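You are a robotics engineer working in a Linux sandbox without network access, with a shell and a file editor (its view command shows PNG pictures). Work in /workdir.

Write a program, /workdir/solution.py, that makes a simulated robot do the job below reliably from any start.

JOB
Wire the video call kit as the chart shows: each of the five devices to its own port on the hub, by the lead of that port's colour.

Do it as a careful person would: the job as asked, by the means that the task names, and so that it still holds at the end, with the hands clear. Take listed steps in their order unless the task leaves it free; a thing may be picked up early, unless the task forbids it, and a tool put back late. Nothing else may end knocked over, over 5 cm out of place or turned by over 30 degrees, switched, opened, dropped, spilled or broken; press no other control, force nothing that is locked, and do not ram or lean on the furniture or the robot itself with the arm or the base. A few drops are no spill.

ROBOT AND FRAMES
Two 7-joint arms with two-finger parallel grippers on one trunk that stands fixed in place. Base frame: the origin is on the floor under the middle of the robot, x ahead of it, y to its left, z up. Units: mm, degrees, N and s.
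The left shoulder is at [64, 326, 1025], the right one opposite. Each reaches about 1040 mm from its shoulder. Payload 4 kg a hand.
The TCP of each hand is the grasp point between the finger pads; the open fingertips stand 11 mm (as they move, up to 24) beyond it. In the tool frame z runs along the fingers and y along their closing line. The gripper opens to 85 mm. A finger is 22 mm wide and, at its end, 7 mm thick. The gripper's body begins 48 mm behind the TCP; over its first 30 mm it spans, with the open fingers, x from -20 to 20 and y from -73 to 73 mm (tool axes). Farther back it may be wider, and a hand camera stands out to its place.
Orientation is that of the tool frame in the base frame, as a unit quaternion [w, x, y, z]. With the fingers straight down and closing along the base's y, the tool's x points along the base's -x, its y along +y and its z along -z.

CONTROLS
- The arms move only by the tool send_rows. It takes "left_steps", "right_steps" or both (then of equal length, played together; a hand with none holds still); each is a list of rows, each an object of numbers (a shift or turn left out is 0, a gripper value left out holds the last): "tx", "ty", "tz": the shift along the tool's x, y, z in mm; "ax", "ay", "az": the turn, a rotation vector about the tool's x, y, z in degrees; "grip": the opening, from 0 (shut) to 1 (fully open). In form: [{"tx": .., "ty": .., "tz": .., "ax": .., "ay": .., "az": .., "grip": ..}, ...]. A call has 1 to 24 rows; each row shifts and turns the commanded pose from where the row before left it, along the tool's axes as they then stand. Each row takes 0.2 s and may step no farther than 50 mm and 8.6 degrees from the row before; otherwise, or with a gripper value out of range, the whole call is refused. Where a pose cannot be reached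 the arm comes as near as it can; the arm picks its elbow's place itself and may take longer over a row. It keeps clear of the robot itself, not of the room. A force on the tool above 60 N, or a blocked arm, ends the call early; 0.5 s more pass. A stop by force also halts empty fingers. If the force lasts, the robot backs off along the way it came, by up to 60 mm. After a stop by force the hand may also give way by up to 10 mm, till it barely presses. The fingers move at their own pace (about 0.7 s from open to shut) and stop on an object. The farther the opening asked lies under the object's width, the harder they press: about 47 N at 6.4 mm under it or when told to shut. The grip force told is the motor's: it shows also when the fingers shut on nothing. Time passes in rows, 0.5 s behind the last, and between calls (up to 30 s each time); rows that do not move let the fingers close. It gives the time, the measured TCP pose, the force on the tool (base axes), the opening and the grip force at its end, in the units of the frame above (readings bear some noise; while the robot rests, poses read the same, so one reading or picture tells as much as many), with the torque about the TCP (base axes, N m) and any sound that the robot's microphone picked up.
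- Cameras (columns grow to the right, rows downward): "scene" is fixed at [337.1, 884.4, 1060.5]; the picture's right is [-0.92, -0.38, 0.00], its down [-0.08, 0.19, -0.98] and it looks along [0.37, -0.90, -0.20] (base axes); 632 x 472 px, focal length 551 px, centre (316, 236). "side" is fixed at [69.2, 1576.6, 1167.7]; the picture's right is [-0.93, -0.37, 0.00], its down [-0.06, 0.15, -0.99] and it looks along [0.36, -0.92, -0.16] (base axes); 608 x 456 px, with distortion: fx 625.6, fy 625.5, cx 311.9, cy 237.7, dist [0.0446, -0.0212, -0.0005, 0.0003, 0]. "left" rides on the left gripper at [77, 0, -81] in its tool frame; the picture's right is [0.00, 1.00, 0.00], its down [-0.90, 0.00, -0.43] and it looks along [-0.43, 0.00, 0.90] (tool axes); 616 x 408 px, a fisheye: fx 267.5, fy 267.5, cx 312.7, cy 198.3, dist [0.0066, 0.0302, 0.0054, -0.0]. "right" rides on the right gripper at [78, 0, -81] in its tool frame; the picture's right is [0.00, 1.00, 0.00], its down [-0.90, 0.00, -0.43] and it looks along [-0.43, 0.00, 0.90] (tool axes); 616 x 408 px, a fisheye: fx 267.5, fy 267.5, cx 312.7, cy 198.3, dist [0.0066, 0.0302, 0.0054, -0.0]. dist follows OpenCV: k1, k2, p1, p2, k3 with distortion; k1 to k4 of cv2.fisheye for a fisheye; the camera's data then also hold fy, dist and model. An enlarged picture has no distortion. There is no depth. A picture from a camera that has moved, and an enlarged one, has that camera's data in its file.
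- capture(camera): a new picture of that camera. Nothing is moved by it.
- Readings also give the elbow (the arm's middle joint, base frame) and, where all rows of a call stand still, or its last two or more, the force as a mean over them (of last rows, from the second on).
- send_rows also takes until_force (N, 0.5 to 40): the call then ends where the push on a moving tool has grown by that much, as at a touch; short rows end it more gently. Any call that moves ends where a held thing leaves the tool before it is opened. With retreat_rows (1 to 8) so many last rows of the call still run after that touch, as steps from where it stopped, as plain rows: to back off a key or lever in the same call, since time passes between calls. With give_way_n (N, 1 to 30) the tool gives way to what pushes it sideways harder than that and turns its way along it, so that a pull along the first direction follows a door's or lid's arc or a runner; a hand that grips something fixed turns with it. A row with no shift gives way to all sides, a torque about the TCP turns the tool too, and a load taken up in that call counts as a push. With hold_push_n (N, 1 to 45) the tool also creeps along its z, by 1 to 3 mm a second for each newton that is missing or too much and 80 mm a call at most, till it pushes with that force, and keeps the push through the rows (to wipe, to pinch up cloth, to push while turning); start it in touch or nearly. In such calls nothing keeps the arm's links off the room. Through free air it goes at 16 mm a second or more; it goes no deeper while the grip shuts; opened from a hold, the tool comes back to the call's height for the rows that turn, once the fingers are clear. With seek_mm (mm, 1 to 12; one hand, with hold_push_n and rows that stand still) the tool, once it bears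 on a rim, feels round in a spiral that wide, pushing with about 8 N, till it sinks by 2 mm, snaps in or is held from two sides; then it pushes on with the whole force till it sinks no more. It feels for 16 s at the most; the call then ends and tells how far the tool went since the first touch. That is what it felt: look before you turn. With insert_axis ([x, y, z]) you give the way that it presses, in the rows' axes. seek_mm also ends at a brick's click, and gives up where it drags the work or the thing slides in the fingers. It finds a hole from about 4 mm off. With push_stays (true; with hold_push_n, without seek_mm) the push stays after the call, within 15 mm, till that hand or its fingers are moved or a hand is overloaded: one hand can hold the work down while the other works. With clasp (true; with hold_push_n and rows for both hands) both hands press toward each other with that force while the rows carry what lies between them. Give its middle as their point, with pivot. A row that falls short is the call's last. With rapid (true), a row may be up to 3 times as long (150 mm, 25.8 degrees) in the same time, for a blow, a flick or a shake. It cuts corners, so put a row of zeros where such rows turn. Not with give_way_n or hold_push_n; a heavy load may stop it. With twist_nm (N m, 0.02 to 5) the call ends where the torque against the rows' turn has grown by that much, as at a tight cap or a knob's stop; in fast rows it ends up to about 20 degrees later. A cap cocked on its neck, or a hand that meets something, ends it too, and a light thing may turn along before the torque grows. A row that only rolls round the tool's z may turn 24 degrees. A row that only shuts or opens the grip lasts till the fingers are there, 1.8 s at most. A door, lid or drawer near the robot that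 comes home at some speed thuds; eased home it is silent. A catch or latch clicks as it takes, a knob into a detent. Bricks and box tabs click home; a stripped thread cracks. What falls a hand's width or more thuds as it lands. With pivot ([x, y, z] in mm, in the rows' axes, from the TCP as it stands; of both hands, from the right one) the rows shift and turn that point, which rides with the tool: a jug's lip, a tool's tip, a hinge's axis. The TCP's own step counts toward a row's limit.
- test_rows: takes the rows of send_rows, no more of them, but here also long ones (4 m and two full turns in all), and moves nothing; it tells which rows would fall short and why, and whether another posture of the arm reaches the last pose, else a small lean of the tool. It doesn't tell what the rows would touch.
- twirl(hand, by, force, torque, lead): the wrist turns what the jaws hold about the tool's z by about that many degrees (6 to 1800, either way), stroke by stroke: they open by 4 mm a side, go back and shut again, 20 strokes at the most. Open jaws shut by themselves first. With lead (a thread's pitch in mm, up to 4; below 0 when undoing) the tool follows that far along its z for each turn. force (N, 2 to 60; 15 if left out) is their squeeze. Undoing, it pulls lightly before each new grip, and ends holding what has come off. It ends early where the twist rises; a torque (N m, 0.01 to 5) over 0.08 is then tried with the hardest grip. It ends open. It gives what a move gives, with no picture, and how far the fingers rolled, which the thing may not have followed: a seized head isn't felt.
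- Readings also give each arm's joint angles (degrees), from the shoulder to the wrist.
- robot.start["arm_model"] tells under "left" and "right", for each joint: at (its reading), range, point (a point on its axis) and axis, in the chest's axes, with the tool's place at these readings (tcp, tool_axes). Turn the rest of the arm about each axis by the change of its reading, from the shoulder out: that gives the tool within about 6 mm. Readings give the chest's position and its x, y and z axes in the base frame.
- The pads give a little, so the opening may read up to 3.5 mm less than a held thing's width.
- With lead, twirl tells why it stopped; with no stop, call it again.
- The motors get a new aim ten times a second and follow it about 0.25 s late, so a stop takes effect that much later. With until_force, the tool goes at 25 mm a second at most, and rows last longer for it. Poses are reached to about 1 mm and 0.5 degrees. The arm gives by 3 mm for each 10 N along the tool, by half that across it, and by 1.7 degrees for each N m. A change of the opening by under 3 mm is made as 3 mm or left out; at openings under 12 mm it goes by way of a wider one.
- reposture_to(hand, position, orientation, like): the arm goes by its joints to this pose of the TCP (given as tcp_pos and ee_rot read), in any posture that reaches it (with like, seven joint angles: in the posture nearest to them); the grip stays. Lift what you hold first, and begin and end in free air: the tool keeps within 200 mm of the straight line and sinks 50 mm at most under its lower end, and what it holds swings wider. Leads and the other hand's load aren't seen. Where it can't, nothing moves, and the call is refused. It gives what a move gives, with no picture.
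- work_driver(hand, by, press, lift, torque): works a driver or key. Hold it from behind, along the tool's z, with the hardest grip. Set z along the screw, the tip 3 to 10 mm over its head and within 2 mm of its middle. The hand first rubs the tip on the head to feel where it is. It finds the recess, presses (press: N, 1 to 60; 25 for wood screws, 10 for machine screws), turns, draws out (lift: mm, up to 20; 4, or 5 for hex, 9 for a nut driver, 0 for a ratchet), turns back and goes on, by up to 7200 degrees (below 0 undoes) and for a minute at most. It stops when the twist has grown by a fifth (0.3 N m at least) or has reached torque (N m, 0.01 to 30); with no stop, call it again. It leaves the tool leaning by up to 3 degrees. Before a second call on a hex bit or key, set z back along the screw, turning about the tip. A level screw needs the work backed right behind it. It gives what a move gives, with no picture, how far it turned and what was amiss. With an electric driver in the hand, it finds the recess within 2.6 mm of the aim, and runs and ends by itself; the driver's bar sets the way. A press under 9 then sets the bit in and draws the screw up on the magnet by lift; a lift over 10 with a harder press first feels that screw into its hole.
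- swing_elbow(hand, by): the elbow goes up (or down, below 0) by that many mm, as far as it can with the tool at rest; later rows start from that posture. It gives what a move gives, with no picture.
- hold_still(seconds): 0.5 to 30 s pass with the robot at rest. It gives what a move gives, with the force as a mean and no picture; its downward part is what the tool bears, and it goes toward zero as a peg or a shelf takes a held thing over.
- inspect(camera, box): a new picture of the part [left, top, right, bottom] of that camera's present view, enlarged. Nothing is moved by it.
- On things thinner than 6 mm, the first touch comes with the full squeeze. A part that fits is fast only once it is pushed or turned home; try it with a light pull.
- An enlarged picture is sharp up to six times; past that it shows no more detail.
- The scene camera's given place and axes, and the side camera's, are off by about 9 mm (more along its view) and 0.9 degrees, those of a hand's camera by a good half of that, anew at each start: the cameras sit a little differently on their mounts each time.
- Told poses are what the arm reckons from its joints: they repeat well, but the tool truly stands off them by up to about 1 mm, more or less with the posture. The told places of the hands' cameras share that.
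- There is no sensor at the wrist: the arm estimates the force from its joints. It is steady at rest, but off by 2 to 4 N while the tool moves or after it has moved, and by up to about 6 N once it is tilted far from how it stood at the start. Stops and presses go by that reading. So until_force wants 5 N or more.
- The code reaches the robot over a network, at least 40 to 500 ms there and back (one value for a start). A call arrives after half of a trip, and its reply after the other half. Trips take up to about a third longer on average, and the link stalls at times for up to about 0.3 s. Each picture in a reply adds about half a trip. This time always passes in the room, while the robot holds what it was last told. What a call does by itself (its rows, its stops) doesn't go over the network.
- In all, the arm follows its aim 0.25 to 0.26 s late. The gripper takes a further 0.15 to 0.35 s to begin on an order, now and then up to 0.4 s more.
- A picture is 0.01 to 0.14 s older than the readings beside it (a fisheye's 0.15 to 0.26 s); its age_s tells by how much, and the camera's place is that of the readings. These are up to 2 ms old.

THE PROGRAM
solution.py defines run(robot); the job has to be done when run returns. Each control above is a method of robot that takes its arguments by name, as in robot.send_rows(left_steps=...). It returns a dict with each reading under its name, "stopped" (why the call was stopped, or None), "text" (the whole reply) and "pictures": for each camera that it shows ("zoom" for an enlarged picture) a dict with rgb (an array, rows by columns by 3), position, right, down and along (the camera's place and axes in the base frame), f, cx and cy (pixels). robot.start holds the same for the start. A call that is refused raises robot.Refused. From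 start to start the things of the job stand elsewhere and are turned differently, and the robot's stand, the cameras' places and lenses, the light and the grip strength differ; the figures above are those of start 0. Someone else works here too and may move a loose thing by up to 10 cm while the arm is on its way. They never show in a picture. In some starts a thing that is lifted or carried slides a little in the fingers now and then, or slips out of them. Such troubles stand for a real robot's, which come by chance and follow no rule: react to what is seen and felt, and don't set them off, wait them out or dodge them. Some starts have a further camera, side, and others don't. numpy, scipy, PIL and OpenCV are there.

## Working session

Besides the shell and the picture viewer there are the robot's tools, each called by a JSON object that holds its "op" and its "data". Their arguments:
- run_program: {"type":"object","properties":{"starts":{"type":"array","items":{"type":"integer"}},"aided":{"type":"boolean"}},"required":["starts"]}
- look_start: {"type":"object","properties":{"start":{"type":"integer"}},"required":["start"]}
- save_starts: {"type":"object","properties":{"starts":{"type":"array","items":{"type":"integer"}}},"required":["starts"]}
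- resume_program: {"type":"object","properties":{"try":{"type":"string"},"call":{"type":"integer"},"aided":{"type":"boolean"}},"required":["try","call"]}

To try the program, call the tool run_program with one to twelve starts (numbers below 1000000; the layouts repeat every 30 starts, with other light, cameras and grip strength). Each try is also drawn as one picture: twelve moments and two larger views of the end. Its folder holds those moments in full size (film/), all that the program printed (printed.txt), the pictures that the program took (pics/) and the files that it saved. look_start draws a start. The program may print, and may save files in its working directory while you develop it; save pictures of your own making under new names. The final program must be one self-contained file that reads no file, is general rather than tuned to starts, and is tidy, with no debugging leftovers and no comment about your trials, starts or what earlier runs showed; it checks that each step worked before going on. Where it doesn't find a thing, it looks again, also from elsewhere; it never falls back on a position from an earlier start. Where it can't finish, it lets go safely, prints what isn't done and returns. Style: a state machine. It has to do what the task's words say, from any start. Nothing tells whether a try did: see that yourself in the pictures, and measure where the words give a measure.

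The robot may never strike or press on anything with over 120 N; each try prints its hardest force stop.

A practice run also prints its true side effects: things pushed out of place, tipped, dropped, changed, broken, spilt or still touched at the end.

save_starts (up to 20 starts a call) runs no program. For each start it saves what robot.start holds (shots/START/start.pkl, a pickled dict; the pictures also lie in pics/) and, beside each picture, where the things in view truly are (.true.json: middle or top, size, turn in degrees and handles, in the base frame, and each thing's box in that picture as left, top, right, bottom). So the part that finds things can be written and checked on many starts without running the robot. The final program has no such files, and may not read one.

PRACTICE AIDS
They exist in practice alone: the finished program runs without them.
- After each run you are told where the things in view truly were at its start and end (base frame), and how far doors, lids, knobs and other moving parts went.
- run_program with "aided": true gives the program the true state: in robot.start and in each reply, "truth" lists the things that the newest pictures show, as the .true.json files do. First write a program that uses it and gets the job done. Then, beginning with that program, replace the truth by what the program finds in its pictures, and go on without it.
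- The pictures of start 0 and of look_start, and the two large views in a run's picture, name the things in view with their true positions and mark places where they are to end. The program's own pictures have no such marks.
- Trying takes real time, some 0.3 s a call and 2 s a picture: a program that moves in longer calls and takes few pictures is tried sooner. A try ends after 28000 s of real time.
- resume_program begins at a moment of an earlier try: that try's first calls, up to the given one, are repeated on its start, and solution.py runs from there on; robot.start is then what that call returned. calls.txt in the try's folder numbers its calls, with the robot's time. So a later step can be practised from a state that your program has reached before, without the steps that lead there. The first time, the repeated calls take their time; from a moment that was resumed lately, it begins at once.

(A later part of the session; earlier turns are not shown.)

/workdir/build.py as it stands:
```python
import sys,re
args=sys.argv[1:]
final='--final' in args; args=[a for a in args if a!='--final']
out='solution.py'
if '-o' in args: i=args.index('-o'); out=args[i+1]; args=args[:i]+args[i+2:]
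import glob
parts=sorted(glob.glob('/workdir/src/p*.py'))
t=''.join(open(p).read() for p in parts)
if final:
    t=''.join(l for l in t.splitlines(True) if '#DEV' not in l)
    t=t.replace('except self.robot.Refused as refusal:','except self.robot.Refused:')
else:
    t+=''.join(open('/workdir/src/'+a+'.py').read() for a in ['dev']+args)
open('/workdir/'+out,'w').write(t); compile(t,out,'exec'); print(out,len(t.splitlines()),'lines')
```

{"op": "run_program", "data": {"starts": [661,666,668,670,673,676,679,680,682,684,685,687]}}

```text
start 661: the program ran to its end; ended at 2601 s after 927 calls; force stops 0; side effects: none; picture: runs/043_start661/film.png
truly, at the start (base frame, mm): blue lead middle [643.0, 320.0, 742.0]; blue plug middle [617.0, 455.0, 745.0], turned 2.0 degrees; blue plug middle [661.0, 456.0, 745.0], turned 2.0 degrees; yellow lead middle [569.0, -207.0, 743.0]; yellow plug middle [545.0, -103.0, 747.0], turned 1.0 degrees; yellow plug middle [589.0, -102.0, 747.0], turned 1.0 degrees; green lead middle [495.0, 92.0, 742.0]; green plug middle [530.0, 207.0, 747.0], turned -28.0 degrees; green plug middle [570.0, 187.0, 747.0], turned -28.0 degrees; red lead middle [533.0, 248.0, 743.0]; red plug middle [531.0, 373.0, 746.0], turned -10.0 degrees; red plug middle [574.0, 365.0, 746.0], turned -10.0 degrees; white lead middle [660.0, -156.0, 742.0]; white plug middle [616.0, -12.0, 746.0], turned 26.0 degrees; white plug middle [656.0, 7.0, 746.0], turned 26.0 degrees
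truly, at the end (base frame, mm): blue lead middle [594.0, 350.0, 767.0]; blue plug middle [689.0, 204.0, 782.0], turned -91.0 degrees; blue plug middle [690.0, 500.0, 782.0], turned -90.0 degrees; yellow lead middle [597.0, 314.0, 790.0]; yellow plug middle [692.0, 248.0, 782.0], turned -91.0 degrees; yellow plug middle [692.0, 368.0, 782.0], turned 90.0 degrees; green lead middle [610.0, 49.0, 771.0]; green plug middle [692.0, 160.0, 782.0], turned 90.0 degrees; green plug middle [691.0, -40.0, 782.0], turned 90.0 degrees; red lead middle [603.0, -41.0, 759.0]; red plug middle [692.0, 71.0, 782.0], turned -89.0 degrees; red plug middle [692.0, -158.0, 782.0], turned -91.0 degrees; white lead middle [582.0, -85.0, 759.0]; white plug middle [689.0, -285.0, 781.0], turned -90.0 degrees; white plug middle [689.0, 116.0, 782.0], turned 90.0 degrees

start 666: the program ran to its end; ended at 1088 s after 565 calls; force stops 0; side effects: none; picture: runs/043_start666/film.png
truly, at the start (base frame, mm): blue lead middle [630.0, 174.0, 743.0]; blue plug middle [613.0, 292.0, 745.0], turned -15.0 degrees; blue plug middle [655.0, 281.0, 745.0], turned -15.0 degrees; yellow lead middle [597.0, -197.0, 743.0]; yellow plug middle [544.0, -104.0, 747.0], turned 18.0 degrees; yellow plug middle [586.0, -91.0, 747.0], turned 18.0 degrees; green lead middle [548.0, -21.0, 743.0]; green plug middle [523.0, 69.0, 747.0], turned -12.0 degrees; green plug middle [566.0, 59.0, 747.0], turned -12.0 degrees; red lead middle [590.0, 340.0, 743.0]; red plug middle [626.0, 458.0, 746.0], turned -24.0 degrees; red plug middle [666.0, 440.0, 746.0], turned -24.0 degrees; white lead middle [637.0, -75.0, 743.0]; white plug middle [641.0, 88.0, 746.0], turned -22.0 degrees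; white plug middle [682.0, 72.0, 746.0], turned -22.0 degrees
truly, at the end (base frame, mm): blue lead middle [635.0, 296.0, 769.0]; blue plug middle [690.0, 450.0, 782.0], turned -90.0 degrees; blue plug middle [689.0, 153.0, 782.0], turned -90.0 degrees; yellow lead middle [593.0, 263.0, 760.0]; yellow plug middle [692.0, 318.0, 782.0], turned -90.0 degrees; yellow plug middle [691.0, 198.0, 782.0], turned -90.0 degrees; green lead middle [604.0, -6.0, 758.0]; green plug middle [691.0, 109.0, 782.0], turned -89.0 degrees; green plug middle [691.0, -90.0, 782.0], turned -90.0 degrees; red lead middle [585.0, -90.0, 762.0]; red plug middle [692.0, 22.0, 782.0], turned -90.0 degrees; red plug middle [692.0, -208.0, 782.0], turned -90.0 degrees; white lead middle [577.0, -140.0, 755.0]; white plug middle [689.0, 66.0, 782.0], turned -90.0 degrees; white plug middle [689.0, -335.0, 782.0], turned -90.0 degrees

start 668: the program ran to its end; ended at 1211 s after 575 calls; force stops 0; side effects: none; picture: runs/043_start668/film.png
truly, at the start (base frame, mm): blue lead middle [616.0, 143.0, 742.0]; blue plug middle [562.0, 272.0, 745.0], turned 1.0 degrees; blue plug middle [606.0, 273.0, 745.0], turned 1.0 degrees; yellow lead middle [563.0, -296.0, 743.0]; yellow plug middle [516.0, -200.0, 747.0], turned 14.0 degrees; yellow plug middle [558.0, -189.0, 747.0], turned 14.0 degrees; green lead middle [546.0, -60.0, 743.0]; green plug middle [564.0, 58.0, 747.0], turned -19.0 degrees; green plug middle [606.0, 43.0, 747.0], turned -19.0 degrees; red lead middle [678.0, 340.0, 748.0]; red plug middle [635.0, 443.0, 746.0], turned 33.0 degrees; red plug middle [671.0, 467.0, 746.0], turned 33.0 degrees; white lead middle [659.0, -189.0, 742.0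]; white plug middle [640.0, -39.0, 746.0], turned 14.0 degrees; white plug middle [682.0, -28.0, 746.0], turned 14.0 degrees
truly, at the end (base frame, mm): blue lead middle [583.0, 245.0, 765.0]; blue plug middle [689.0, 400.0, 783.0], turned -90.0 degrees; blue plug middle [689.0, 104.0, 782.0], turned -90.0 degrees; yellow lead middle [591.0, 208.0, 764.0]; yellow plug middle [691.0, 268.0, 782.0], turned -90.0 degrees; yellow plug middle [691.0, 148.0, 782.0], turned -90.0 degrees; green lead middle [587.0, -39.0, 760.0]; green plug middle [691.0, 60.0, 782.0], turned -90.0 degrees; green plug middle [691.0, -140.0, 782.0], turned -90.0 degrees; red lead middle [586.0, -132.0, 764.0]; red plug middle [692.0, -28.0, 782.0], turned -89.0 degrees; red plug middle [692.0, -258.0, 782.0], turned -90.0 degrees; white lead middle [602.0, -186.0, 760.0]; white plug middle [689.0, -385.0, 782.0], turned -91.0 degrees; white plug middle [689.0, 16.0, 781.0], turned -90.0 degrees

start 670: the program ran to its end; ended at 1405 s after 592 calls; force stops 0; side effects: none; picture: runs/043_start670/film.png
truly, at the start (base frame, mm): blue lead middle [641.0, 278.0, 742.0]; blue plug middle [633.0, 415.0, 745.0], turned -6.0 degrees; blue plug middle [677.0, 410.0, 745.0], turned -6.0 degrees; yellow lead middle [529.0, -207.0, 743.0]; yellow plug middle [508.0, -102.0, 747.0], turned -1.0 degrees; yellow plug middle [552.0, -103.0, 747.0], turned -1.0 degrees; green lead middle [604.0, 61.0, 743.0]; green plug middle [549.0, 167.0, 747.0], turned 17.0 degrees; green plug middle [591.0, 180.0, 747.0], turned 17.0 degrees; red lead middle [612.0, 403.0, 743.0]; red plug middle [594.0, 503.0, 746.0], turned 32.0 degrees; red plug middle [632.0, 526.0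, 746.0], turned 32.0 degrees; white lead middle [652.0, -35.0, 743.0]; white plug middle [641.0, 119.0, 746.0], turned 7.0 degrees; white plug middle [685.0, 124.0, 746.0], turned 7.0 degrees
truly, at the end (base frame, mm): blue lead middle [604.0, 351.0, 761.0]; blue plug middle [689.0, 204.0, 782.0], turned -91.0 degrees; blue plug middle [690.0, 500.0, 782.0], turned -90.0 degrees; yellow lead middle [590.0, 306.0, 771.0]; yellow plug middle [692.0, 368.0, 782.0], turned -89.0 degrees; yellow plug middle [692.0, 248.0, 782.0], turned -90.0 degrees; green lead middle [633.0, 33.0, 766.0]; green plug middle [691.0, 159.0, 782.0], turned -89.0 degrees; green plug middle [691.0, -40.0, 781.0], turned -90.0 degrees; red lead middle [592.0, -26.0, 762.0]; red plug middle [692.0, 72.0, 782.0], turned -90.0 degrees; red plug middle [692.0, -158.0, 782.0], turned -90.0 degrees; white lead middle [576.0, -81.0, 756.0]; white plug middle [689.0, 116.0, 782.0], turned -90.0 degrees; white plug middle [689.0, -285.0, 782.0], turned -91.0 degrees

start 673: the program ran to its end; ended at 1295 s after 611 calls; force stops 0; side effects: none; picture: runs/043_start673/film.png
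truly, at the start (base frame, mm): blue lead middle [616.0, 244.0, 742.0]; blue plug middle [623.0, 384.0, 745.0], turned -25.0 degrees; blue plug middle [663.0, 365.0, 745.0], turned -25.0 degrees; yellow lead middle [521.0, -201.0, 743.0]; yellow plug middle [526.0, -94.0, 747.0], turned -15.0 degrees; yellow plug middle [568.0, -105.0, 747.0], turned -15.0 degrees; green lead middle [526.0, 55.0, 743.0]; green plug middle [532.0, 174.0, 747.0], turned -13.0 degrees; green plug middle [574.0, 164.0, 747.0], turned -13.0 degrees; red lead middle [631.0, 444.0, 743.0]; red plug middle [647.0, 542.0, 746.0], turned 14.0 degrees; red plug middle [690.0, 553.0, 746.0], turned 14.0 degrees; white lead middle [628.0, -43.0, 742.0]; white plug middle [644.0, 116.0, 746.0], turned -14.0 degrees; white plug middle [687.0, 105.0, 746.0], turned -14.0 degrees
truly, at the end (base frame, mm): blue lead middle [581.0, 297.0, 759.0]; blue plug middle [689.0, 450.0, 782.0], turned -90.0 degrees; blue plug middle [689.0, 154.0, 782.0], turned -90.0 degrees; yellow lead middle [602.0, 260.0, 764.0]; yellow plug middle [691.0, 198.0, 782.0], turned -91.0 degrees; yellow plug middle [691.0, 318.0, 782.0], turned -90.0 degrees; green lead middle [625.0, -2.0, 772.0]; green plug middle [691.0, 110.0, 782.0], turned -90.0 degrees; green plug middle [691.0, -90.0, 782.0], turned -90.0 degrees; red lead middle [590.0, -77.0, 762.0]; red plug middle [692.0, 22.0, 782.0], turned -89.0 degrees; red plug middle [692.0, -208.0, 782.0], turned -90.0 degrees; white lead middle [582.0, -143.0, 755.0]; white plug middle [689.0, 66.0, 782.0], turned -89.0 degrees; white plug middle [689.0, -335.0, 782.0], turned -90.0 degrees

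start 676: the program ran to its end; ended at 1784 s after 705 calls; force stops 0; side effects: none; picture: runs/043_start676/film.png
truly, at the start (base frame, mm): blue lead middle [632.0, 257.0, 742.0]; blue plug middle [623.0, 379.0, 745.0], turned -8.0 degrees; blue plug middle [667.0, 373.0, 745.0], turned -8.0 degrees; yellow lead middle [610.0, -243.0, 743.0]; yellow plug middle [585.0, -138.0, 747.0], turned 2.0 degrees; yellow plug middle [629.0, -137.0, 747.0], turned 2.0 degrees; green lead middle [601.0, 51.0, 743.0]; green plug middle [602.0, 160.0, 747.0], turned 6.0 degrees; green plug middle [646.0, 165.0, 747.0], turned 6.0 degrees; red lead middle [597.0, 371.0, 743.0]; red plug middle [601.0, 477.0, 746.0], turned 15.0 degrees; red plug middle [644.0, 488.0, 746.0], turned 15.0 degrees; white lead middle [668.0, -143.0, 743.0]; white plug middle [621.0, 2.0, 746.0], turned 22.0 degrees; white plug middle [662.0, 19.0, 746.0], turned 22.0 degrees
truly, at the end (base frame, mm): blue lead middle [587.0, 363.0, 763.0]; blue plug middle [689.0, 204.0, 782.0], turned -90.0 degrees; blue plug middle [690.0, 500.0, 782.0], turned 90.0 degrees; yellow lead middle [591.0, 309.0, 771.0]; yellow plug middle [692.0, 248.0, 782.0], turned 90.0 degrees; yellow plug middle [692.0, 368.0, 782.0], turned 90.0 degrees; green lead middle [590.0, 72.0, 760.0]; green plug middle [692.0, 160.0, 782.0], turned -90.0 degrees; green plug middle [691.0, -40.0, 782.0], turned -91.0 degrees; red lead middle [591.0, -29.0, 761.0]; red plug middle [692.0, 71.0, 782.0], turned -89.0 degrees; red plug middle [692.0, -158.0, 782.0], turned -90.0 degrees; white lead middle [596.0, -66.0, 777.0]; white plug middle [689.0, -284.0, 782.0], turned -92.0 degrees; white plug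 middle [689.0, 115.0, 782.0], turned -90.0 degrees

start 679: the program ran to its end; ended at 1634 s after 601 calls; force stops 0; side effects: none; picture: runs/043_start679/film.png
truly, at the start (base frame, mm): blue lead middle [608.0, 394.0, 742.0]; blue plug middle [615.0, 531.0, 745.0], turned -12.0 degrees; blue plug middle [658.0, 522.0, 745.0], turned -12.0 degrees; yellow lead middle [589.0, -159.0, 743.0]; yellow plug middle [540.0, -64.0, 747.0], turned 15.0 degrees; yellow plug middle [583.0, -53.0, 747.0], turned 15.0 degrees; green lead middle [596.0, 69.0, 743.0]; green plug middle [551.0, 163.0, 747.0], turned 40.0 degrees; green plug middle [584.0, 191.0, 747.0], turned 40.0 degrees; red lead middle [492.0, 354.0, 741.0]; red plug middle [527.0, 474.0, 746.0], turned -27.0 degrees; red plug middle [566.0, 454.0, 746.0], turned -27.0 degrees; white lead middle [636.0, -4.0, 742.0]; white plug middle [644.0, 159.0, 746.0], turned -28.0 degrees; white plug middle [683.0, 138.0, 746.0], turned -28.0 degrees
truly, at the end (base frame, mm): blue lead middle [601.0, 401.0, 765.0]; blue plug middle [689.0, 254.0, 782.0], turned -91.0 degrees; blue plug middle [690.0, 550.0, 782.0], turned -90.0 degrees; yellow lead middle [592.0, 357.0, 761.0]; yellow plug middle [692.0, 418.0, 782.0], turned -90.0 degrees; yellow plug middle [692.0, 298.0, 782.0], turned -90.0 degrees; green lead middle [589.0, 123.0, 762.0]; green plug middle [692.0, 209.0, 782.0], turned -90.0 degrees; green plug middle [691.0, 9.0, 782.0], turned -90.0 degrees; red lead middle [585.0, 8.0, 763.0]; red plug middle [692.0, 122.0, 782.0], turned -90.0 degrees; red plug middle [692.0, -108.0, 782.0], turned -90.0 degrees; white lead middle [588.0, -46.0, 752.0]; white plug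 middle [689.0, 166.0, 781.0], turned -90.0 degrees; white plug middle [689.0, -235.0, 782.0], turned -90.0 degrees

start 680: the program ran to its end; ended at 1605 s after 782 calls; force stops 0; side effects: none; picture: runs/043_start680/film.png
truly, at the start (base frame, mm): blue lead middle [572.0, 140.0, 742.0]; blue plug middle [610.0, 272.0, 745.0], turned -25.0 degrees; blue plug middle [649.0, 253.0, 745.0], turned -25.0 degrees; yellow lead middle [560.0, -279.0, 743.0]; yellow plug middle [539.0, -174.0, 747.0], turned -3.0 degrees; yellow plug middle [584.0, -175.0, 747.0], turned 1.0 degrees; green lead middle [600.0, -62.0, 743.0]; green plug middle [565.0, 37.0, 747.0], turned 30.0 degrees; green plug middle [600.0, 62.0, 747.0], turned 29.0 degrees; red lead middle [588.0, 267.0, 743.0]; red plug middle [538.0, 377.0, 746.0], turned 19.0 degrees; red plug middle [580.0, 391.0, 746.0], turned 19.0 degrees; white lead middle [593.0, -265.0, 743.0]; white plug middle [637.0, -113.0, 746.0], turned -27.0 degrees; white plug middle [679.0, -128.0, 746.0], turned -25.0 degrees
truly, at the end (base frame, mm): blue lead middle [585.0, 255.0, 759.0]; blue plug middle [689.0, 400.0, 782.0], turned -90.0 degrees; blue plug middle [689.0, 104.0, 782.0], turned -92.0 degrees; yellow lead middle [604.0, 213.0, 764.0]; yellow plug middle [691.0, 148.0, 782.0], turned -90.0 degrees; yellow plug middle [691.0, 268.0, 782.0], turned -90.0 degrees; green lead middle [590.0, -41.0, 768.0]; green plug middle [691.0, 60.0, 782.0], turned -89.0 degrees; green plug middle [691.0, -141.0, 782.0], turned -88.0 degrees; red lead middle [585.0, -141.0, 760.0]; red plug middle [692.0, -28.0, 782.0], turned -90.0 degrees; red plug middle [692.0, -258.0, 782.0],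 turned -90.0 degrees; white lead middle [600.0, -188.0, 766.0]; white plug middle [689.0, 16.0, 782.0], turned 90.0 degrees; white plug middle [689.0, -385.0, 782.0], turned -90.0 degrees

start 682: the program ran to its end; ended at 1722 s after 631 calls; force stops 0; side effects: none; picture: runs/043_start682/film.png
truly, at the start (base frame, mm): blue lead middle [663.0, 320.0, 742.0]; blue plug middle [626.0, 452.0, 746.0], turned 6.0 degrees; blue plug middle [670.0, 457.0, 745.0], turned 6.0 degrees; yellow lead middle [546.0, -228.0, 743.0]; yellow plug middle [545.0, -121.0, 747.0], turned -11.0 degrees; yellow plug middle [588.0, -130.0, 747.0], turned -11.0 degrees; green lead middle [571.0, 107.0, 743.0]; green plug middle [520.0, 215.0, 747.0], turned 14.0 degrees; green plug middle [563.0, 226.0, 747.0], turned 14.0 degrees; red lead middle [593.0, 473.0, 742.0]; red plug middle [632.0, 525.0, 746.0], turned 28.0 degrees; red plug middle [670.0, 546.0, 746.0], turned 28.0 degrees; white lead middle [671.0, -118.0, 742.0]; white plug middle [629.0, 24.0, 746.0], turned 27.0 degrees; white plug middle [668.0, 44.0, 746.0], turned 27.0 degrees
truly, at the end (base frame, mm): blue lead middle [595.0, 351.0, 767.0]; blue plug middle [690.0, 204.0, 782.0], turned -91.0 degrees; blue plug middle [690.0, 500.0, 782.0], turned -90.0 degrees; yellow lead middle [603.0, 310.0, 764.0]; yellow plug middle [692.0, 248.0, 782.0], turned -90.0 degrees; yellow plug middle [692.0, 367.0, 782.0], turned -89.0 degrees; green lead middle [630.0, 48.0, 772.0]; green plug middle [691.0, 159.0, 782.0], turned -89.0 degrees; green plug middle [691.0, -40.0, 782.0], turned -90.0 degrees; red lead middle [601.0, -26.0, 769.0]; red plug middle [692.0, 72.0, 782.0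], turned -89.0 degrees; red plug middle [692.0, -158.0, 782.0], turned 89.0 degrees; white lead middle [608.0, -87.0, 756.0]; white plug middle [689.0, -285.0, 782.0], turned -91.0 degrees; white plug middle [689.0, 116.0, 782.0], turned -89.0 degrees

start 684: the program ran to its end; ended at 1151 s after 587 calls; force stops 0; side effects: none; picture: runs/043_start684/film.png
truly, at the start (base frame, mm): blue lead middle [641.0, 277.0, 742.0]; blue plug middle [631.0, 414.0, 745.0], turned -5.0 degrees; blue plug middle [675.0, 410.0, 745.0], turned -5.0 degrees; yellow lead middle [554.0, -232.0, 743.0]; yellow plug middle [515.0, -132.0, 747.0], turned 9.0 degrees; yellow plug middle [559.0, -125.0, 747.0], turned 9.0 degrees; green lead middle [572.0, 41.0, 743.0]; green plug middle [530.0, 148.0, 747.0], turned 19.0 degrees; green plug middle [572.0, 163.0, 747.0], turned 19.0 degrees; red lead middle [593.0, 357.0, 743.0]; red plug middle [569.0, 474.0, 746.0], turned 11.0 degrees; red plug middle [612.0, 483.0, 746.0], turned 11.0 degrees; white lead middle [619.0, -123.0, 742.0]; white plug middle [610.0, 37.0, 746.0], turned -5.0 degrees; white plug middle [654.0, 33.0, 746.0], turned -5.0 degrees
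truly, at the end (base frame, mm): blue lead middle [601.0, 301.0, 764.0]; blue plug middle [689.0, 154.0, 782.0], turned -91.0 degrees; blue plug middle [690.0, 450.0, 782.0], turned -90.0 degrees; yellow lead middle [592.0, 258.0, 761.0]; yellow plug middle [692.0, 318.0, 782.0], turned -90.0 degrees; yellow plug middle [692.0, 198.0, 782.0], turned -90.0 degrees; green lead middle [621.0, 4.0, 767.0]; green plug middle [691.0, 109.0, 782.0], turned -89.0 degrees; green plug middle [691.0, -90.0, 782.0], turned -89.0 degrees; red lead middle [585.0, -86.0, 761.0]; red plug middle [692.0, 22.0, 782.0], turned -90.0 degrees; red plug middle [692.0, -208.0, 782.0], turned -90.0 degrees; white lead middle [605.0, -136.0, 758.0]; white plug middle [689.0, -335.0, 782.0], turned -90.0 degrees; white plug middle [689.0, 66.0, 782.0], turned -89.0 degrees

start 685: the program ran to its end; ended at 2009 s after 845 calls; force stops 7, the hardest at 71 N; side effects: none; picture: runs/043_start685/film.png
truly, at the start (base frame, mm): blue lead middle [635.0, 78.0, 742.0]; blue plug middle [607.0, 195.0, 745.0], turned 3.0 degrees; blue plug middle [651.0, 197.0, 745.0], turned 3.0 degrees; yellow lead middle [566.0, -315.0, 743.0]; yellow plug middle [526.0, -215.0, 747.0], turned 10.0 degrees; yellow plug middle [570.0, -208.0, 747.0], turned 10.0 degrees; green lead middle [564.0, -110.0, 743.0]; green plug middle [549.0, 2.0, 747.0], turned 1.0 degrees; green plug middle [593.0, 2.0, 747.0], turned 1.0 degrees; red lead middle [612.0, 237.0, 743.0]; red plug middle [636.0, 317.0, 746.0], turned 22.0 degrees; red plug middle [676.0, 333.0, 746.0], turned 22.0 degrees; white lead middle [638.0, -183.0, 742.0]; white plug middle [645.0, -21.0, 746.0], turned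 -19.0 degrees; white plug middle [686.0, -35.0, 746.0], turned -18.0 degrees
truly, at the end (base frame, mm): blue lead middle [587.0, 204.0, 755.0]; blue plug middle [690.0, 349.0, 782.0], turned -89.0 degrees; blue plug middle [689.0, 54.0, 782.0], turned -90.0 degrees; yellow lead middle [659.0, 203.0, 812.0]; yellow plug middle [691.0, 99.0, 782.0], turned -92.0 degrees; yellow plug middle [691.0, 218.0, 782.0], turned -90.0 degrees; green lead middle [589.0, -105.0, 765.0]; green plug middle [691.0, 9.0, 782.0], turned -89.0 degrees; green plug middle [691.0, -190.0, 782.0], turned -90.0 degrees; red lead middle [604.0, -167.0, 763.0]; red plug middle [692.0, -78.0, 782.0], turned -90.0 degrees; red plug middle [692.0, -308.0, 782.0], turned -90.0 degrees; white lead middle [582.0, -231.0, 766.0]; white plug middle [689.0, -34.0, 781.0], turned -90.0 degrees; white plug middle [689.0, -435.0, 782.0], turned 89.0 degrees

start 687: the program ran to its end; ended at 1520 s after 567 calls; force stops 0; side effects: none; picture: runs/043_start687/film.png
truly, at the start (base frame, mm): blue lead middle [580.0, 314.0, 742.0]; blue plug middle [643.0, 435.0, 746.0], turned -37.0 degrees; blue plug middle [679.0, 409.0, 745.0], turned -37.0 degrees; yellow lead middle [567.0, -134.0, 743.0]; yellow plug middle [516.0, -40.0, 747.0], turned 16.0 degrees; yellow plug middle [558.0, -28.0, 747.0], turned 16.0 degrees; green lead middle [567.0, 90.0, 743.0]; green plug middle [592.0, 205.0, 747.0], turned -18.0 degrees; green plug middle [634.0, 191.0, 747.0], turned -18.0 degrees; red lead middle [663.0, 523.0, 744.0]; red plug middle [646.0, 638.0, 746.0], turned 2.0 degrees; red plug middle [690.0, 640.0, 746.0], turned 2.0 degrees; white lead middle [623.0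, -50.0, 742.0]; white plug middle [615.0, 112.0, 746.0], turned -21.0 degrees; white plug middle [656.0, 96.0, 746.0], turned -21.0 degrees
truly, at the end (base frame, mm): blue lead middle [604.0, 401.0, 761.0]; blue plug middle [689.0, 254.0, 782.0], turned -91.0 degrees; blue plug middle [690.0, 550.0, 782.0], turned -90.0 degrees; yellow lead middle [592.0, 358.0, 762.0]; yellow plug middle [692.0, 418.0, 782.0], turned -90.0 degrees; yellow plug middle [692.0, 298.0, 782.0], turned -90.0 degrees; green lead middle [593.0, 94.0, 762.0]; green plug middle [691.0, 209.0, 782.0], turned -89.0 degrees; green plug middle [691.0, 9.0, 782.0], turned -90.0 degrees; red lead middle [587.0, 16.0, 762.0]; red plug middle [692.0, 122.0, 782.0], turned -89.0 degrees; red plug middle [692.0, -108.0, 781.0], turned -90.0 degrees; white lead middle [617.0, -16.0, 764.0]; white plug middle [690.0, 166.0, 782.0], turned -90.0 degrees; white plug middle [689.0, -235.0, 782.0], turned -90.0 degrees
```

```bash
cd /workdir; ls runs/043_start685; cat runs/043_start685/printed.txt; head -5 runs/043_start685/calls.txt; grep -n -i "force\b\|stop" runs/043_start685/calls.txt | head -40; ls runs/043_start685/pics | wc -l
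```

```text
calls.txt
film
film.png
pics
printed.txt
solution.py
1 13.7 s reposture_to
2 18.5 s reposture_to
3 19.1 s inspect
4 22.7 s reposture_to
5 23.1 s inspect
454
```

View /workdir/runs/043_start685/film.png

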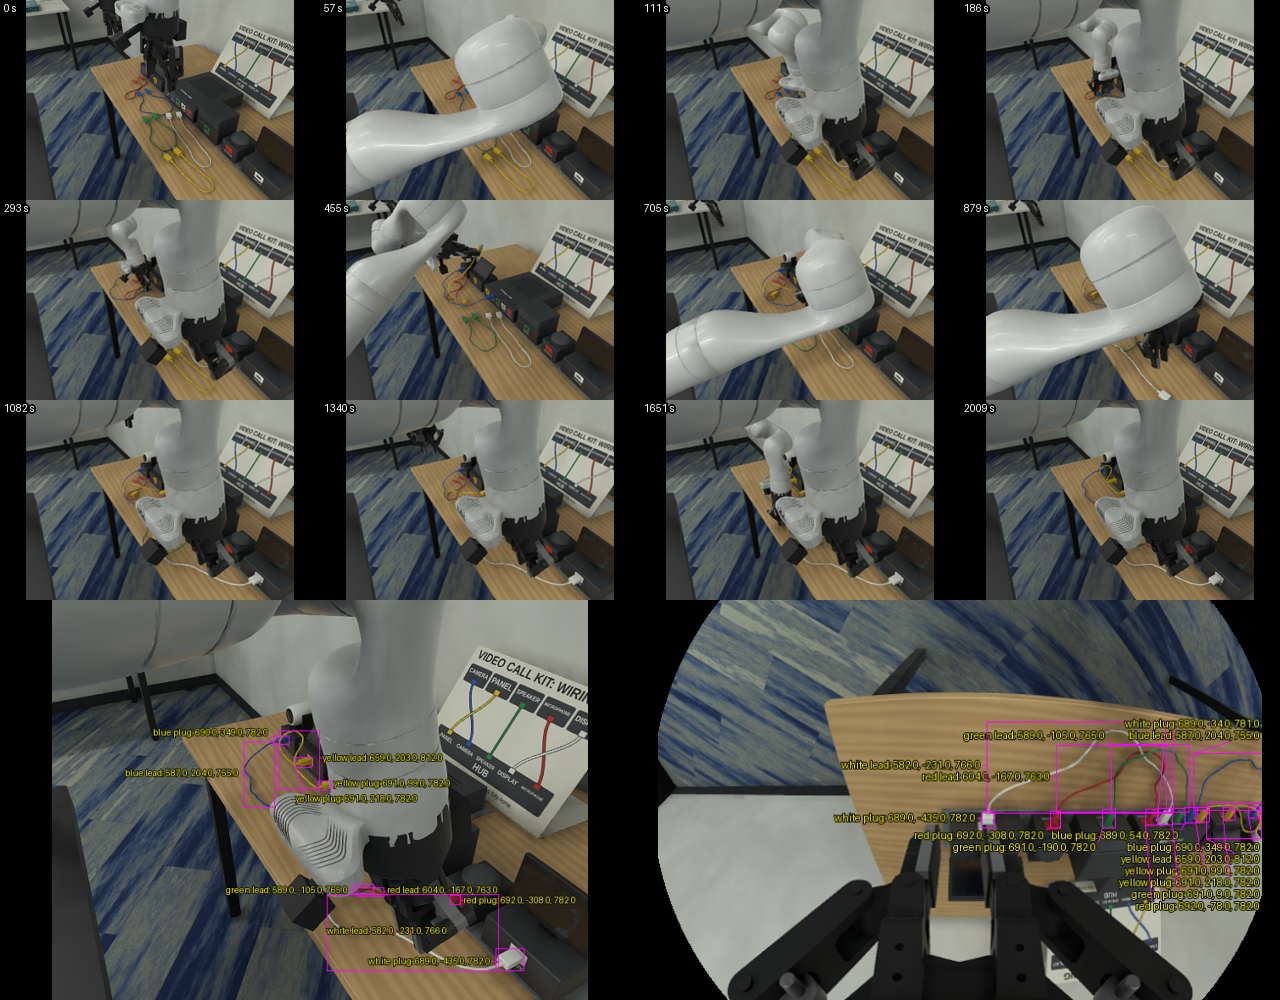

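```bash
cd /workdir; cp solution.py tmp/solution_043_final.py; python3 build.py; awk '{print $4}' runs/043_start685/calls.txt | sort | uniq -c
```

```text
solution.py 1911 lines
    223 inspect
    151 reposture_to
    461 send_rows
     10 swing_elbow
```

{"op": "run_program", "data": {"starts": [685,661], "aided": true}}

```text
start 685: the program ran to its end; ended at 1617 s after 697 calls; force stops 14, the hardest at 74 N; side effects: call yellow lead a on the floor; call yellow lead b on the floor; picture: runs/044_start685/film.png
truly, at the start (base frame, mm): blue lead middle [635.0, 78.0, 742.0]; blue plug middle [607.0, 195.0, 745.0], turned 3.0 degrees; blue plug middle [651.0, 197.0, 745.0], turned 3.0 degrees; yellow lead middle [566.0, -315.0, 743.0]; yellow plug middle [526.0, -215.0, 747.0], turned 10.0 degrees; yellow plug middle [570.0, -208.0, 747.0], turned 10.0 degrees; green lead middle [564.0, -110.0, 743.0]; green plug middle [549.0, 2.0, 747.0], turned 1.0 degrees; green plug middle [593.0, 2.0, 747.0], turned 1.0 degrees; red lead middle [612.0, 237.0, 743.0]; red plug middle [636.0, 317.0, 746.0], turned 22.0 degrees; red plug middle [676.0, 333.0, 746.0], turned 22.0 degrees; white lead middle [638.0, -183.0, 742.0]; white plug middle [645.0, -21.0, 746.0], turned -19.0 degrees; white plug middle [686.0, -35.0, 746.0], turned -18.0 degrees
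truly, at the end (base frame, mm): blue lead middle [586.0, 200.0, 756.0]; blue plug middle [689.0, 349.0, 782.0], turned -89.0 degrees; blue plug middle [689.0, 54.0, 782.0], turned -90.0 degrees; yellow lead middle [347.0, 69.0, 31.0]; yellow plug middle [390.0, 126.0, 7.0], turned -108.0 degrees; yellow plug middle [370.0, 41.0, 8.0], turned -19.0 degrees; green lead middle [587.0, -87.0, 762.0]; green plug middle [691.0, 9.0, 782.0], turned -90.0 degrees; green plug middle [691.0, -190.0, 782.0], turned -91.0 degrees; red lead middle [589.0, -177.0, 767.0]; red plug middle [692.0, -79.0, 782.0], turned -89.0 degrees; red plug middle [692.0, -308.0, 782.0], turned -90.0 degrees; white lead middle [578.0, -227.0, 767.0]; white plug middle [689.0, -34.0, 782.0], turned -90.0 degrees; white plug middle [689.0, -435.0, 782.0], turned 88.0 degrees
Not done: 2 of the yellow lead's plugs are not in their ports.

start 661: the program ran to its end; ended at 1499 s after 576 calls; force stops 0; side effects: none; picture: runs/044_start661/film.png
truly, at the start (base frame, mm): blue lead middle [643.0, 320.0, 742.0]; blue plug middle [617.0, 455.0, 745.0], turned 2.0 degrees; blue plug middle [661.0, 456.0, 745.0], turned 2.0 degrees; yellow lead middle [569.0, -207.0, 743.0]; yellow plug middle [545.0, -103.0, 747.0], turned 1.0 degrees; yellow plug middle [589.0, -102.0, 747.0], turned 1.0 degrees; green lead middle [495.0, 92.0, 742.0]; green plug middle [530.0, 207.0, 747.0], turned -28.0 degrees; green plug middle [570.0, 187.0, 747.0], turned -28.0 degrees; red lead middle [533.0, 248.0, 743.0]; red plug middle [531.0, 373.0, 746.0], turned -10.0 degrees; red plug middle [574.0, 365.0, 746.0], turned -10.0 degrees; white lead middle [660.0, -156.0, 742.0];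 white plug middle [616.0, -12.0, 746.0], turned 26.0 degrees; white plug middle [656.0, 7.0, 746.0], turned 26.0 degrees
truly, at the end (base frame, mm): blue lead middle [585.0, 358.0, 772.0]; blue plug middle [690.0, 500.0, 782.0], turned -89.0 degrees; blue plug middle [689.0, 204.0, 782.0], turned 90.0 degrees; yellow lead middle [601.0, 309.0, 770.0]; yellow plug middle [691.0, 248.0, 782.0], turned -91.0 degrees; yellow plug middle [692.0, 368.0, 782.0], turned -90.0 degrees; green lead middle [630.0, 41.0, 770.0]; green plug middle [691.0, 159.0, 782.0], turned -89.0 degrees; green plug middle [691.0, -40.0, 782.0], turned -90.0 degrees; red lead middle [633.0, -40.0, 765.0]; red plug middle [692.0, 72.0, 782.0], turned -90.0 degrees; red plug middle [692.0, -158.0, 782.0], turned -91.0 degrees; white lead middle [615.0, -87.0, 756.0]; white plug middle [689.0, -285.0, 782.0], turned -91.0 degrees; white plug middle [689.0, 115.0, 782.0], turned -90.0 degrees
```

```bash
cd /workdir; ./py mv.py 044_start685 | cut -c1-230; grep -n -i "force" runs/044_start685/log.txt | grep -v "until_force': [0-9.]*} .* \(stopped in row\|$\)" | sed 's/{.until_force.: \([0-9.]*\)}/{\1}/' | cut -c1-260 | head -30
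```

```text
##### 044_start685 124b 238b 348y 
  572 l yellow [657 119] -> 218 g21.8 c(z10 p-7) w16.0 e5/8@18 | 
  817 r white [644 -20] -> -34 [579 -444] w22.0 e3/10@14 SEAT POP UNWIRED | 
  1352 replug r white [689 -34] -> -34 w21.2 POP e3/10@23 SEAT UNWIRED | 1532w 1743g 1948g 
  2070 pull l red cord [621 218] [620 140] [0 1] 88] cord742.6 w0.0 | 2115r 2329r 
412:  709   . rows 8  l [585.  202.1 994.7] err [0. 0. 0.] 0.0 F [  7.2  -7.3 -16.7] w 6.8 t 598.7 J [-27  44 -82 100  72  69 112] stopped in row 8 (left hand): the force on the tool passed its limit at 63 N (the readings are from after the stop); the commande
415:  724   . jump l [604.1 337.3 929.7] err [0. 0. 0.] 0.0 F [  7.1 -17.1 -15. ] w 6.8 t 605.3 J [-34  62 -79  69  52  90 154] stopped (left hand): the force on the tool passed its limit at 63 N (the readings are from after the stop); the commanded pose is no
426:  767   . jump l [575.4 271.3 989.3] err [0. 0. 0.] 0.0 F [  9.8 -13.3 -23.4] w 6.8 t 623.0 J [-30  52 -82  79  55  88 136] stopped (left hand): the force on the tool passed its limit at 65 N (the readings are from after the stop); the commanded pose is no
427:  771   . jump l [568.2 284.4 976.4] err [0. 0. 0.] 0.0 F [ 12.  -16.3 -20.3] w 6.8 t 624.9 J [-34  53 -83  83  54  84 139] stopped (left hand): the force on the tool passed its limit at 68 N (the readings are from after the stop); the commanded pose is no
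431:  793   . rows 4  l [567.8 265.7 992.8] err [0. 0. 0.] 0.0 F [ 12.4 -14.2 -22.6] w 6.8 t 633.6 J [-31  52 -83  79  52  88 141] stopped in row 3 (left hand): the force on the tool passed its limit at 66 N (the readings are from after the stop); the commande
432:  797   . jump l [562.2 279.9 977.8] err [0. 0. 0.] 0.0 F [ 10.2 -14.1 -21.3] w 6.8 t 635.4 J [-35  53 -84  82  52  84 143] stopped (left hand): the force on the tool passed its limit at 70 N (the readings are from after the stop); the commanded pose is no
433:  801   . jump l [557.3 289.1 969. ] err [0. 0. 0.] 0.0 F [ 10.1 -14.6 -20. ] w 6.8 t 637.3 J [-38  54 -85  85  52  82 144] stopped (left hand): the force on the tool passed its limit at 68 N (the readings are from after the stop); the commanded pose is no
450:  831   . rows 4  l [558.6 270.6 985.2] err [0. 0. 0.] 0.0 F [ 12.2 -14.2 -22.3] w 6.8 t 647.2 J [-35  53 -84  82  50  84 146] stopped in row 3 (left hand): the force on the tool passed its limit at 73 N (the readings are from after the stop); the commande
451:  835   . jump l [554.6 283.4 973.6] err [0. 0. 0.] 0.0 F [ 11.3 -17.9 -20.1] w 6.8 t 649.1 J [-38  54 -85  84  50  82 146] stopped (left hand): the force on the tool passed its limit at 70 N (the readings are from after the stop); the commanded pose is no
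452:  839   . jump l [550.4 291.3 967. ] err [0. 0. 0.] 0.0 F [ 12.5 -19.1 -22.9] w 6.8 t 650.8 J [-40  53 -85  87  50  80 147] stopped (left hand): the force on the tool passed its limit at 73 N (the readings are from after the stop); the commanded pose is no
525: 1272   . rows 4  l [553.5 266.5 991.9] err [0. 0. 0.] 0.0 F [ 10.2 -11.4 -18.1] w 6.4 t 808.9 J [-35  52 -83  80  47  85 150] stopped in row 4 (left hand): the force on the tool passed its limit at 72 N (the readings are from after the stop); the commande
528: 1283   . jump l [602.5 342.4 933.5] err [0. 0. 0.] 0.0 F [  6.3 -17.3 -14.6] w 6.4 t 814.9 J [-34  60 -75  69  50  89 156] stopped (left hand): the force on the tool passed its limit at 62 N (the readings are from after the stop); the commanded pose is no
539: 1318   . jump l [573.5 282.  991.2] err [0. 0. 0.] 0.0 F [ 11.  -13.8 -23.7] w 6.4 t 832.6 J [-32  51 -82  81  54  86 138] stopped (left hand): the force on the tool passed its limit at 68 N (the readings are from after the stop); the commanded pose is no
540: 1322   . jump l [565.4 293.  982.3] err [0. 0. 0.] 0.0 F [  9.8 -17.3 -22. ] w 6.4 t 834.4 J [-36  51 -83  84  53  83 141] stopped (left hand): the force on the tool passed its limit at 74 N (the readings are from after the stop); the commanded pose is no
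```

View /workdir/runs/044_start685/film.png

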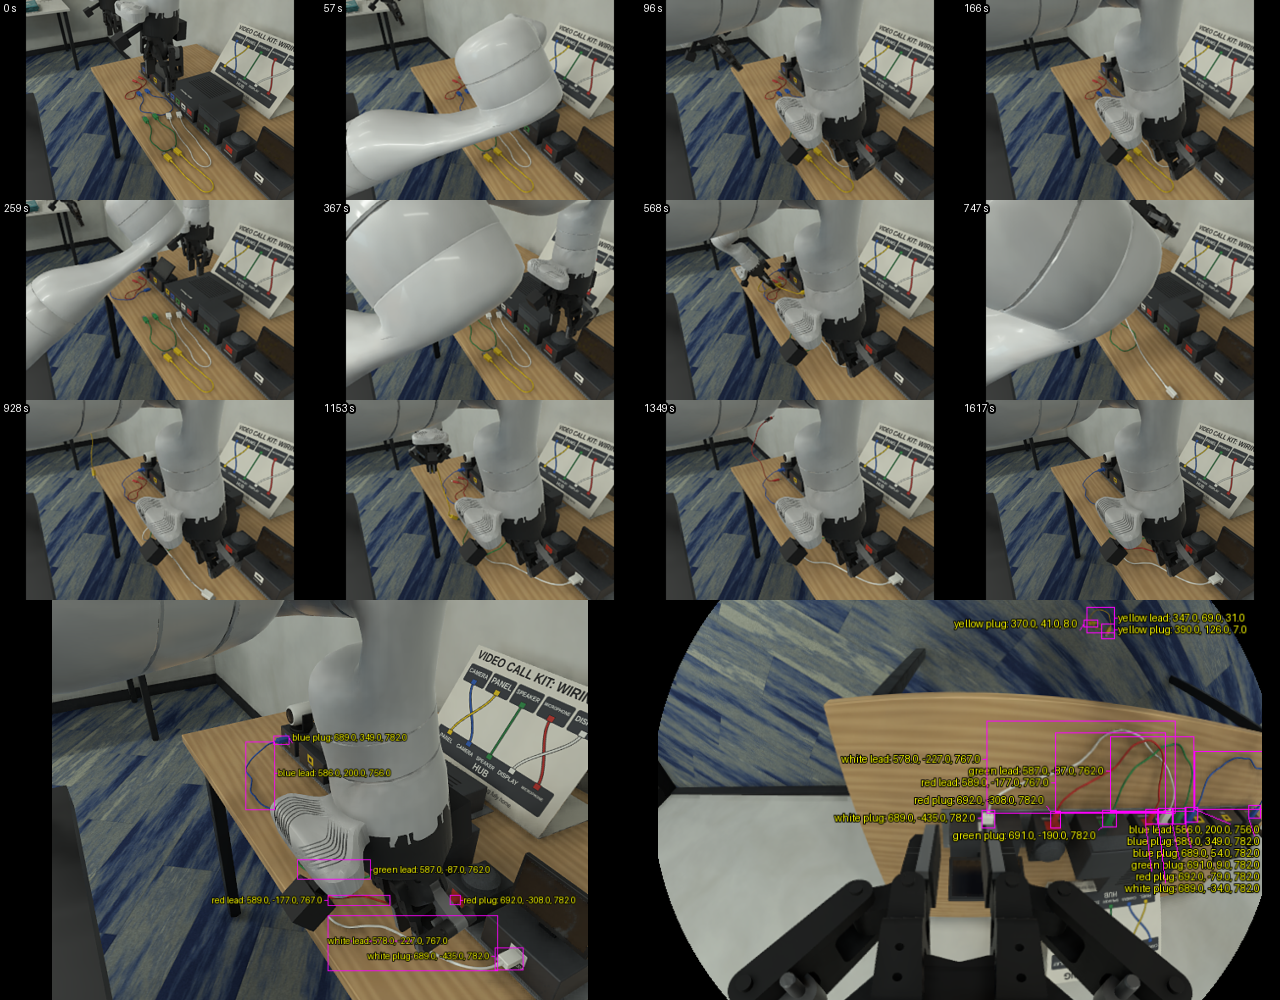

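```bash
cd /workdir; ./lw 044_start685 575 712 | cut -c1-190 | sed 's/ J \[[^]]*\]//'; grep -n "holding()" src/p5_job.py
```

```text
 578 . jump l [ 556.9 191.1 1013.7] F [ 2.4 1.9 -0.6] w 25.6 
 579 . rows 3 l [557. 190.7 913. ] F [ 1.6 1.7 -0.7] w 28.9 
 581 . rows 3 l [600.7 89.7 866.4] F [0.6 1.8 0.6] w 28.9 
 582 close flat [656.7 118.8 749.7] yaw 39.2 pitch -7.4 roll 0.0 [[1.0, 0.86], [0.91, 0.79]]
 582 grip 28 [-8.1 0. 23.1] tilt 33 lean 2 cost 21.8
 582 == GRASP
 583 . rows 1 l [614.8 96.3 830.1] F [2.2 0.8 2.2] w 28.9 
 586 . rows 4 l [632.8 103.4 789.9] F [-0.4 -0.5 5.6] w 28.9 
 596 . rows 12 {6} l [642.7 108.7 766. ] F [0.1 0. 0.9] w 28.9 stop
 596 touch True short -1.0
 599 . rows 1 l [641.7 108.7 766.6] F [ 0.6 -0.4 0.1] w 28.9 
 602 . rows 1 l [642.9 106.7 768. ] F [ 3.8 -3.5 -1. ] w 16.0 
 602 width 16.0
 604 held yellow [2.1, 0.4, 0.0, -0.2, -0.0, 0.1] tip [2.1 0.5 0. ] score 0.10 w 16.0
 604 == CARRY
 617 . rows 7 {16} l [606.7 93.1 848.5] F [ 2.3 0.3 -4.3] w 16.0 
 627 . rows 5 {16} l [585.1 155. 847.2] F [ 2.7 -1.2 -1.1] w 16.0 
 636 . rows 5 {16} l [563.8 216.8 846.7] F [ 1.2 -0.3 0.3] w 16.0 
 643 . rows 4 {16} l [578.6 216.9 795.8] F [1.4 0.3 0.6] w 16.0 
 643 == AIM
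 645 . rows 1 l [578.6 216.9 796.2] F [1.3 0. 0.7] w 16.0 
 647 held yellow [0.6, 0.3, -0.2, -1.0, 0.0, 0.6] tip [ 0.6 0.6 -0.2] score 0.97 w 16.0
 652 . rows 6 l [632.3 224.4 795.9] F [ 2. 0.6 -0.5] w 16.0 
 659 . rows 24 {7} l [641.4 222.9 795.8] F [ 1.1 1.1 -0.3] w 16.0 stop
 662 . rows 2 l [633.3 224.1 796.3] F [ 2.5 0.9 -0.5] w 16.0 
 662 gauge yellow short -3.0 hole [0.0, 0.2, -0.3] tip [ 3. 0.1 -0.5] turn [-0.1 -1. 0.2] score 0.97
 662 == ENTER
 665 . rows 2 l [637.7 216.6 797.6] F [1.7 1.2 0.6] w 16.0 
 667 . rows 1 l [636.6 217.3 797.3] F [2.1 0.9 0. ] w 16.0 
 669 . rows 1 l [638.3 217.6 797.5] F [2. 0.5 0.7] w 16.0 
 676 . rows 17 {8} l [645.9 217. 797.8] F [ 2.4 -0.2 0.9] w 16.0 stop
 676 ENTER yellow 0 depth 4.6 off [-0.5 -0.2] [ 2.4 -0.2 0.9]
 676 == PRESS
 680 . rows 6 l [646. 216.7 796.8] F [-6.8 1.7 3.5] w 16.0 
 680 PRESS yellow 0 depth 4.7 off [-0.5 -1.2] askew [-0.1 -0.3 -0.1] [-6.8 1.7 3.5] 
 686 . rows 7 l [650. 216.6 796.1] F [-9.4 2.3 2.9] w 16.0 
 686 PRESS yellow 1 depth 8.7 off [-0.9 -1.9] askew [ 0.2 -0.3 0.1] [-9.4 2.3 2.9] 
 691 . rows 7 l [649.4 217.2 794.6] F [-18.1 4.6 2. ] w 7.2 
 691 PRESS yellow 2 depth 8.0 off [ 0.2 -3.8] askew [-0.1 -0.6 -0.3] [-18.1 4.6 2. ] 
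 691 == BACK_OFF
 695 . rows 4 l [649.2 217.7 795. ] F [ 6.9 0.8 -0.8] w 7.2 
 699 . rows 5 {32} l [630.6 217.1 793.7] F [ 3.1 0.6 -0.1] w 6.8 
 699 == SURVEY
 709 . rows 8 l [585. 202.1 994.7] F [ 7.2 -7.3 -16.7] w 6.8 stop
292:            return self.holding() and width < CORD + 1.5
330:        if not self.holding():
343:        if not self.holding():
419:            if (number > 1 and push > bearable) or depth > self.held.shape.nose + 8 or astray or not self.holding():
442:        if not self.holding():
482:        if not self.holding():
```

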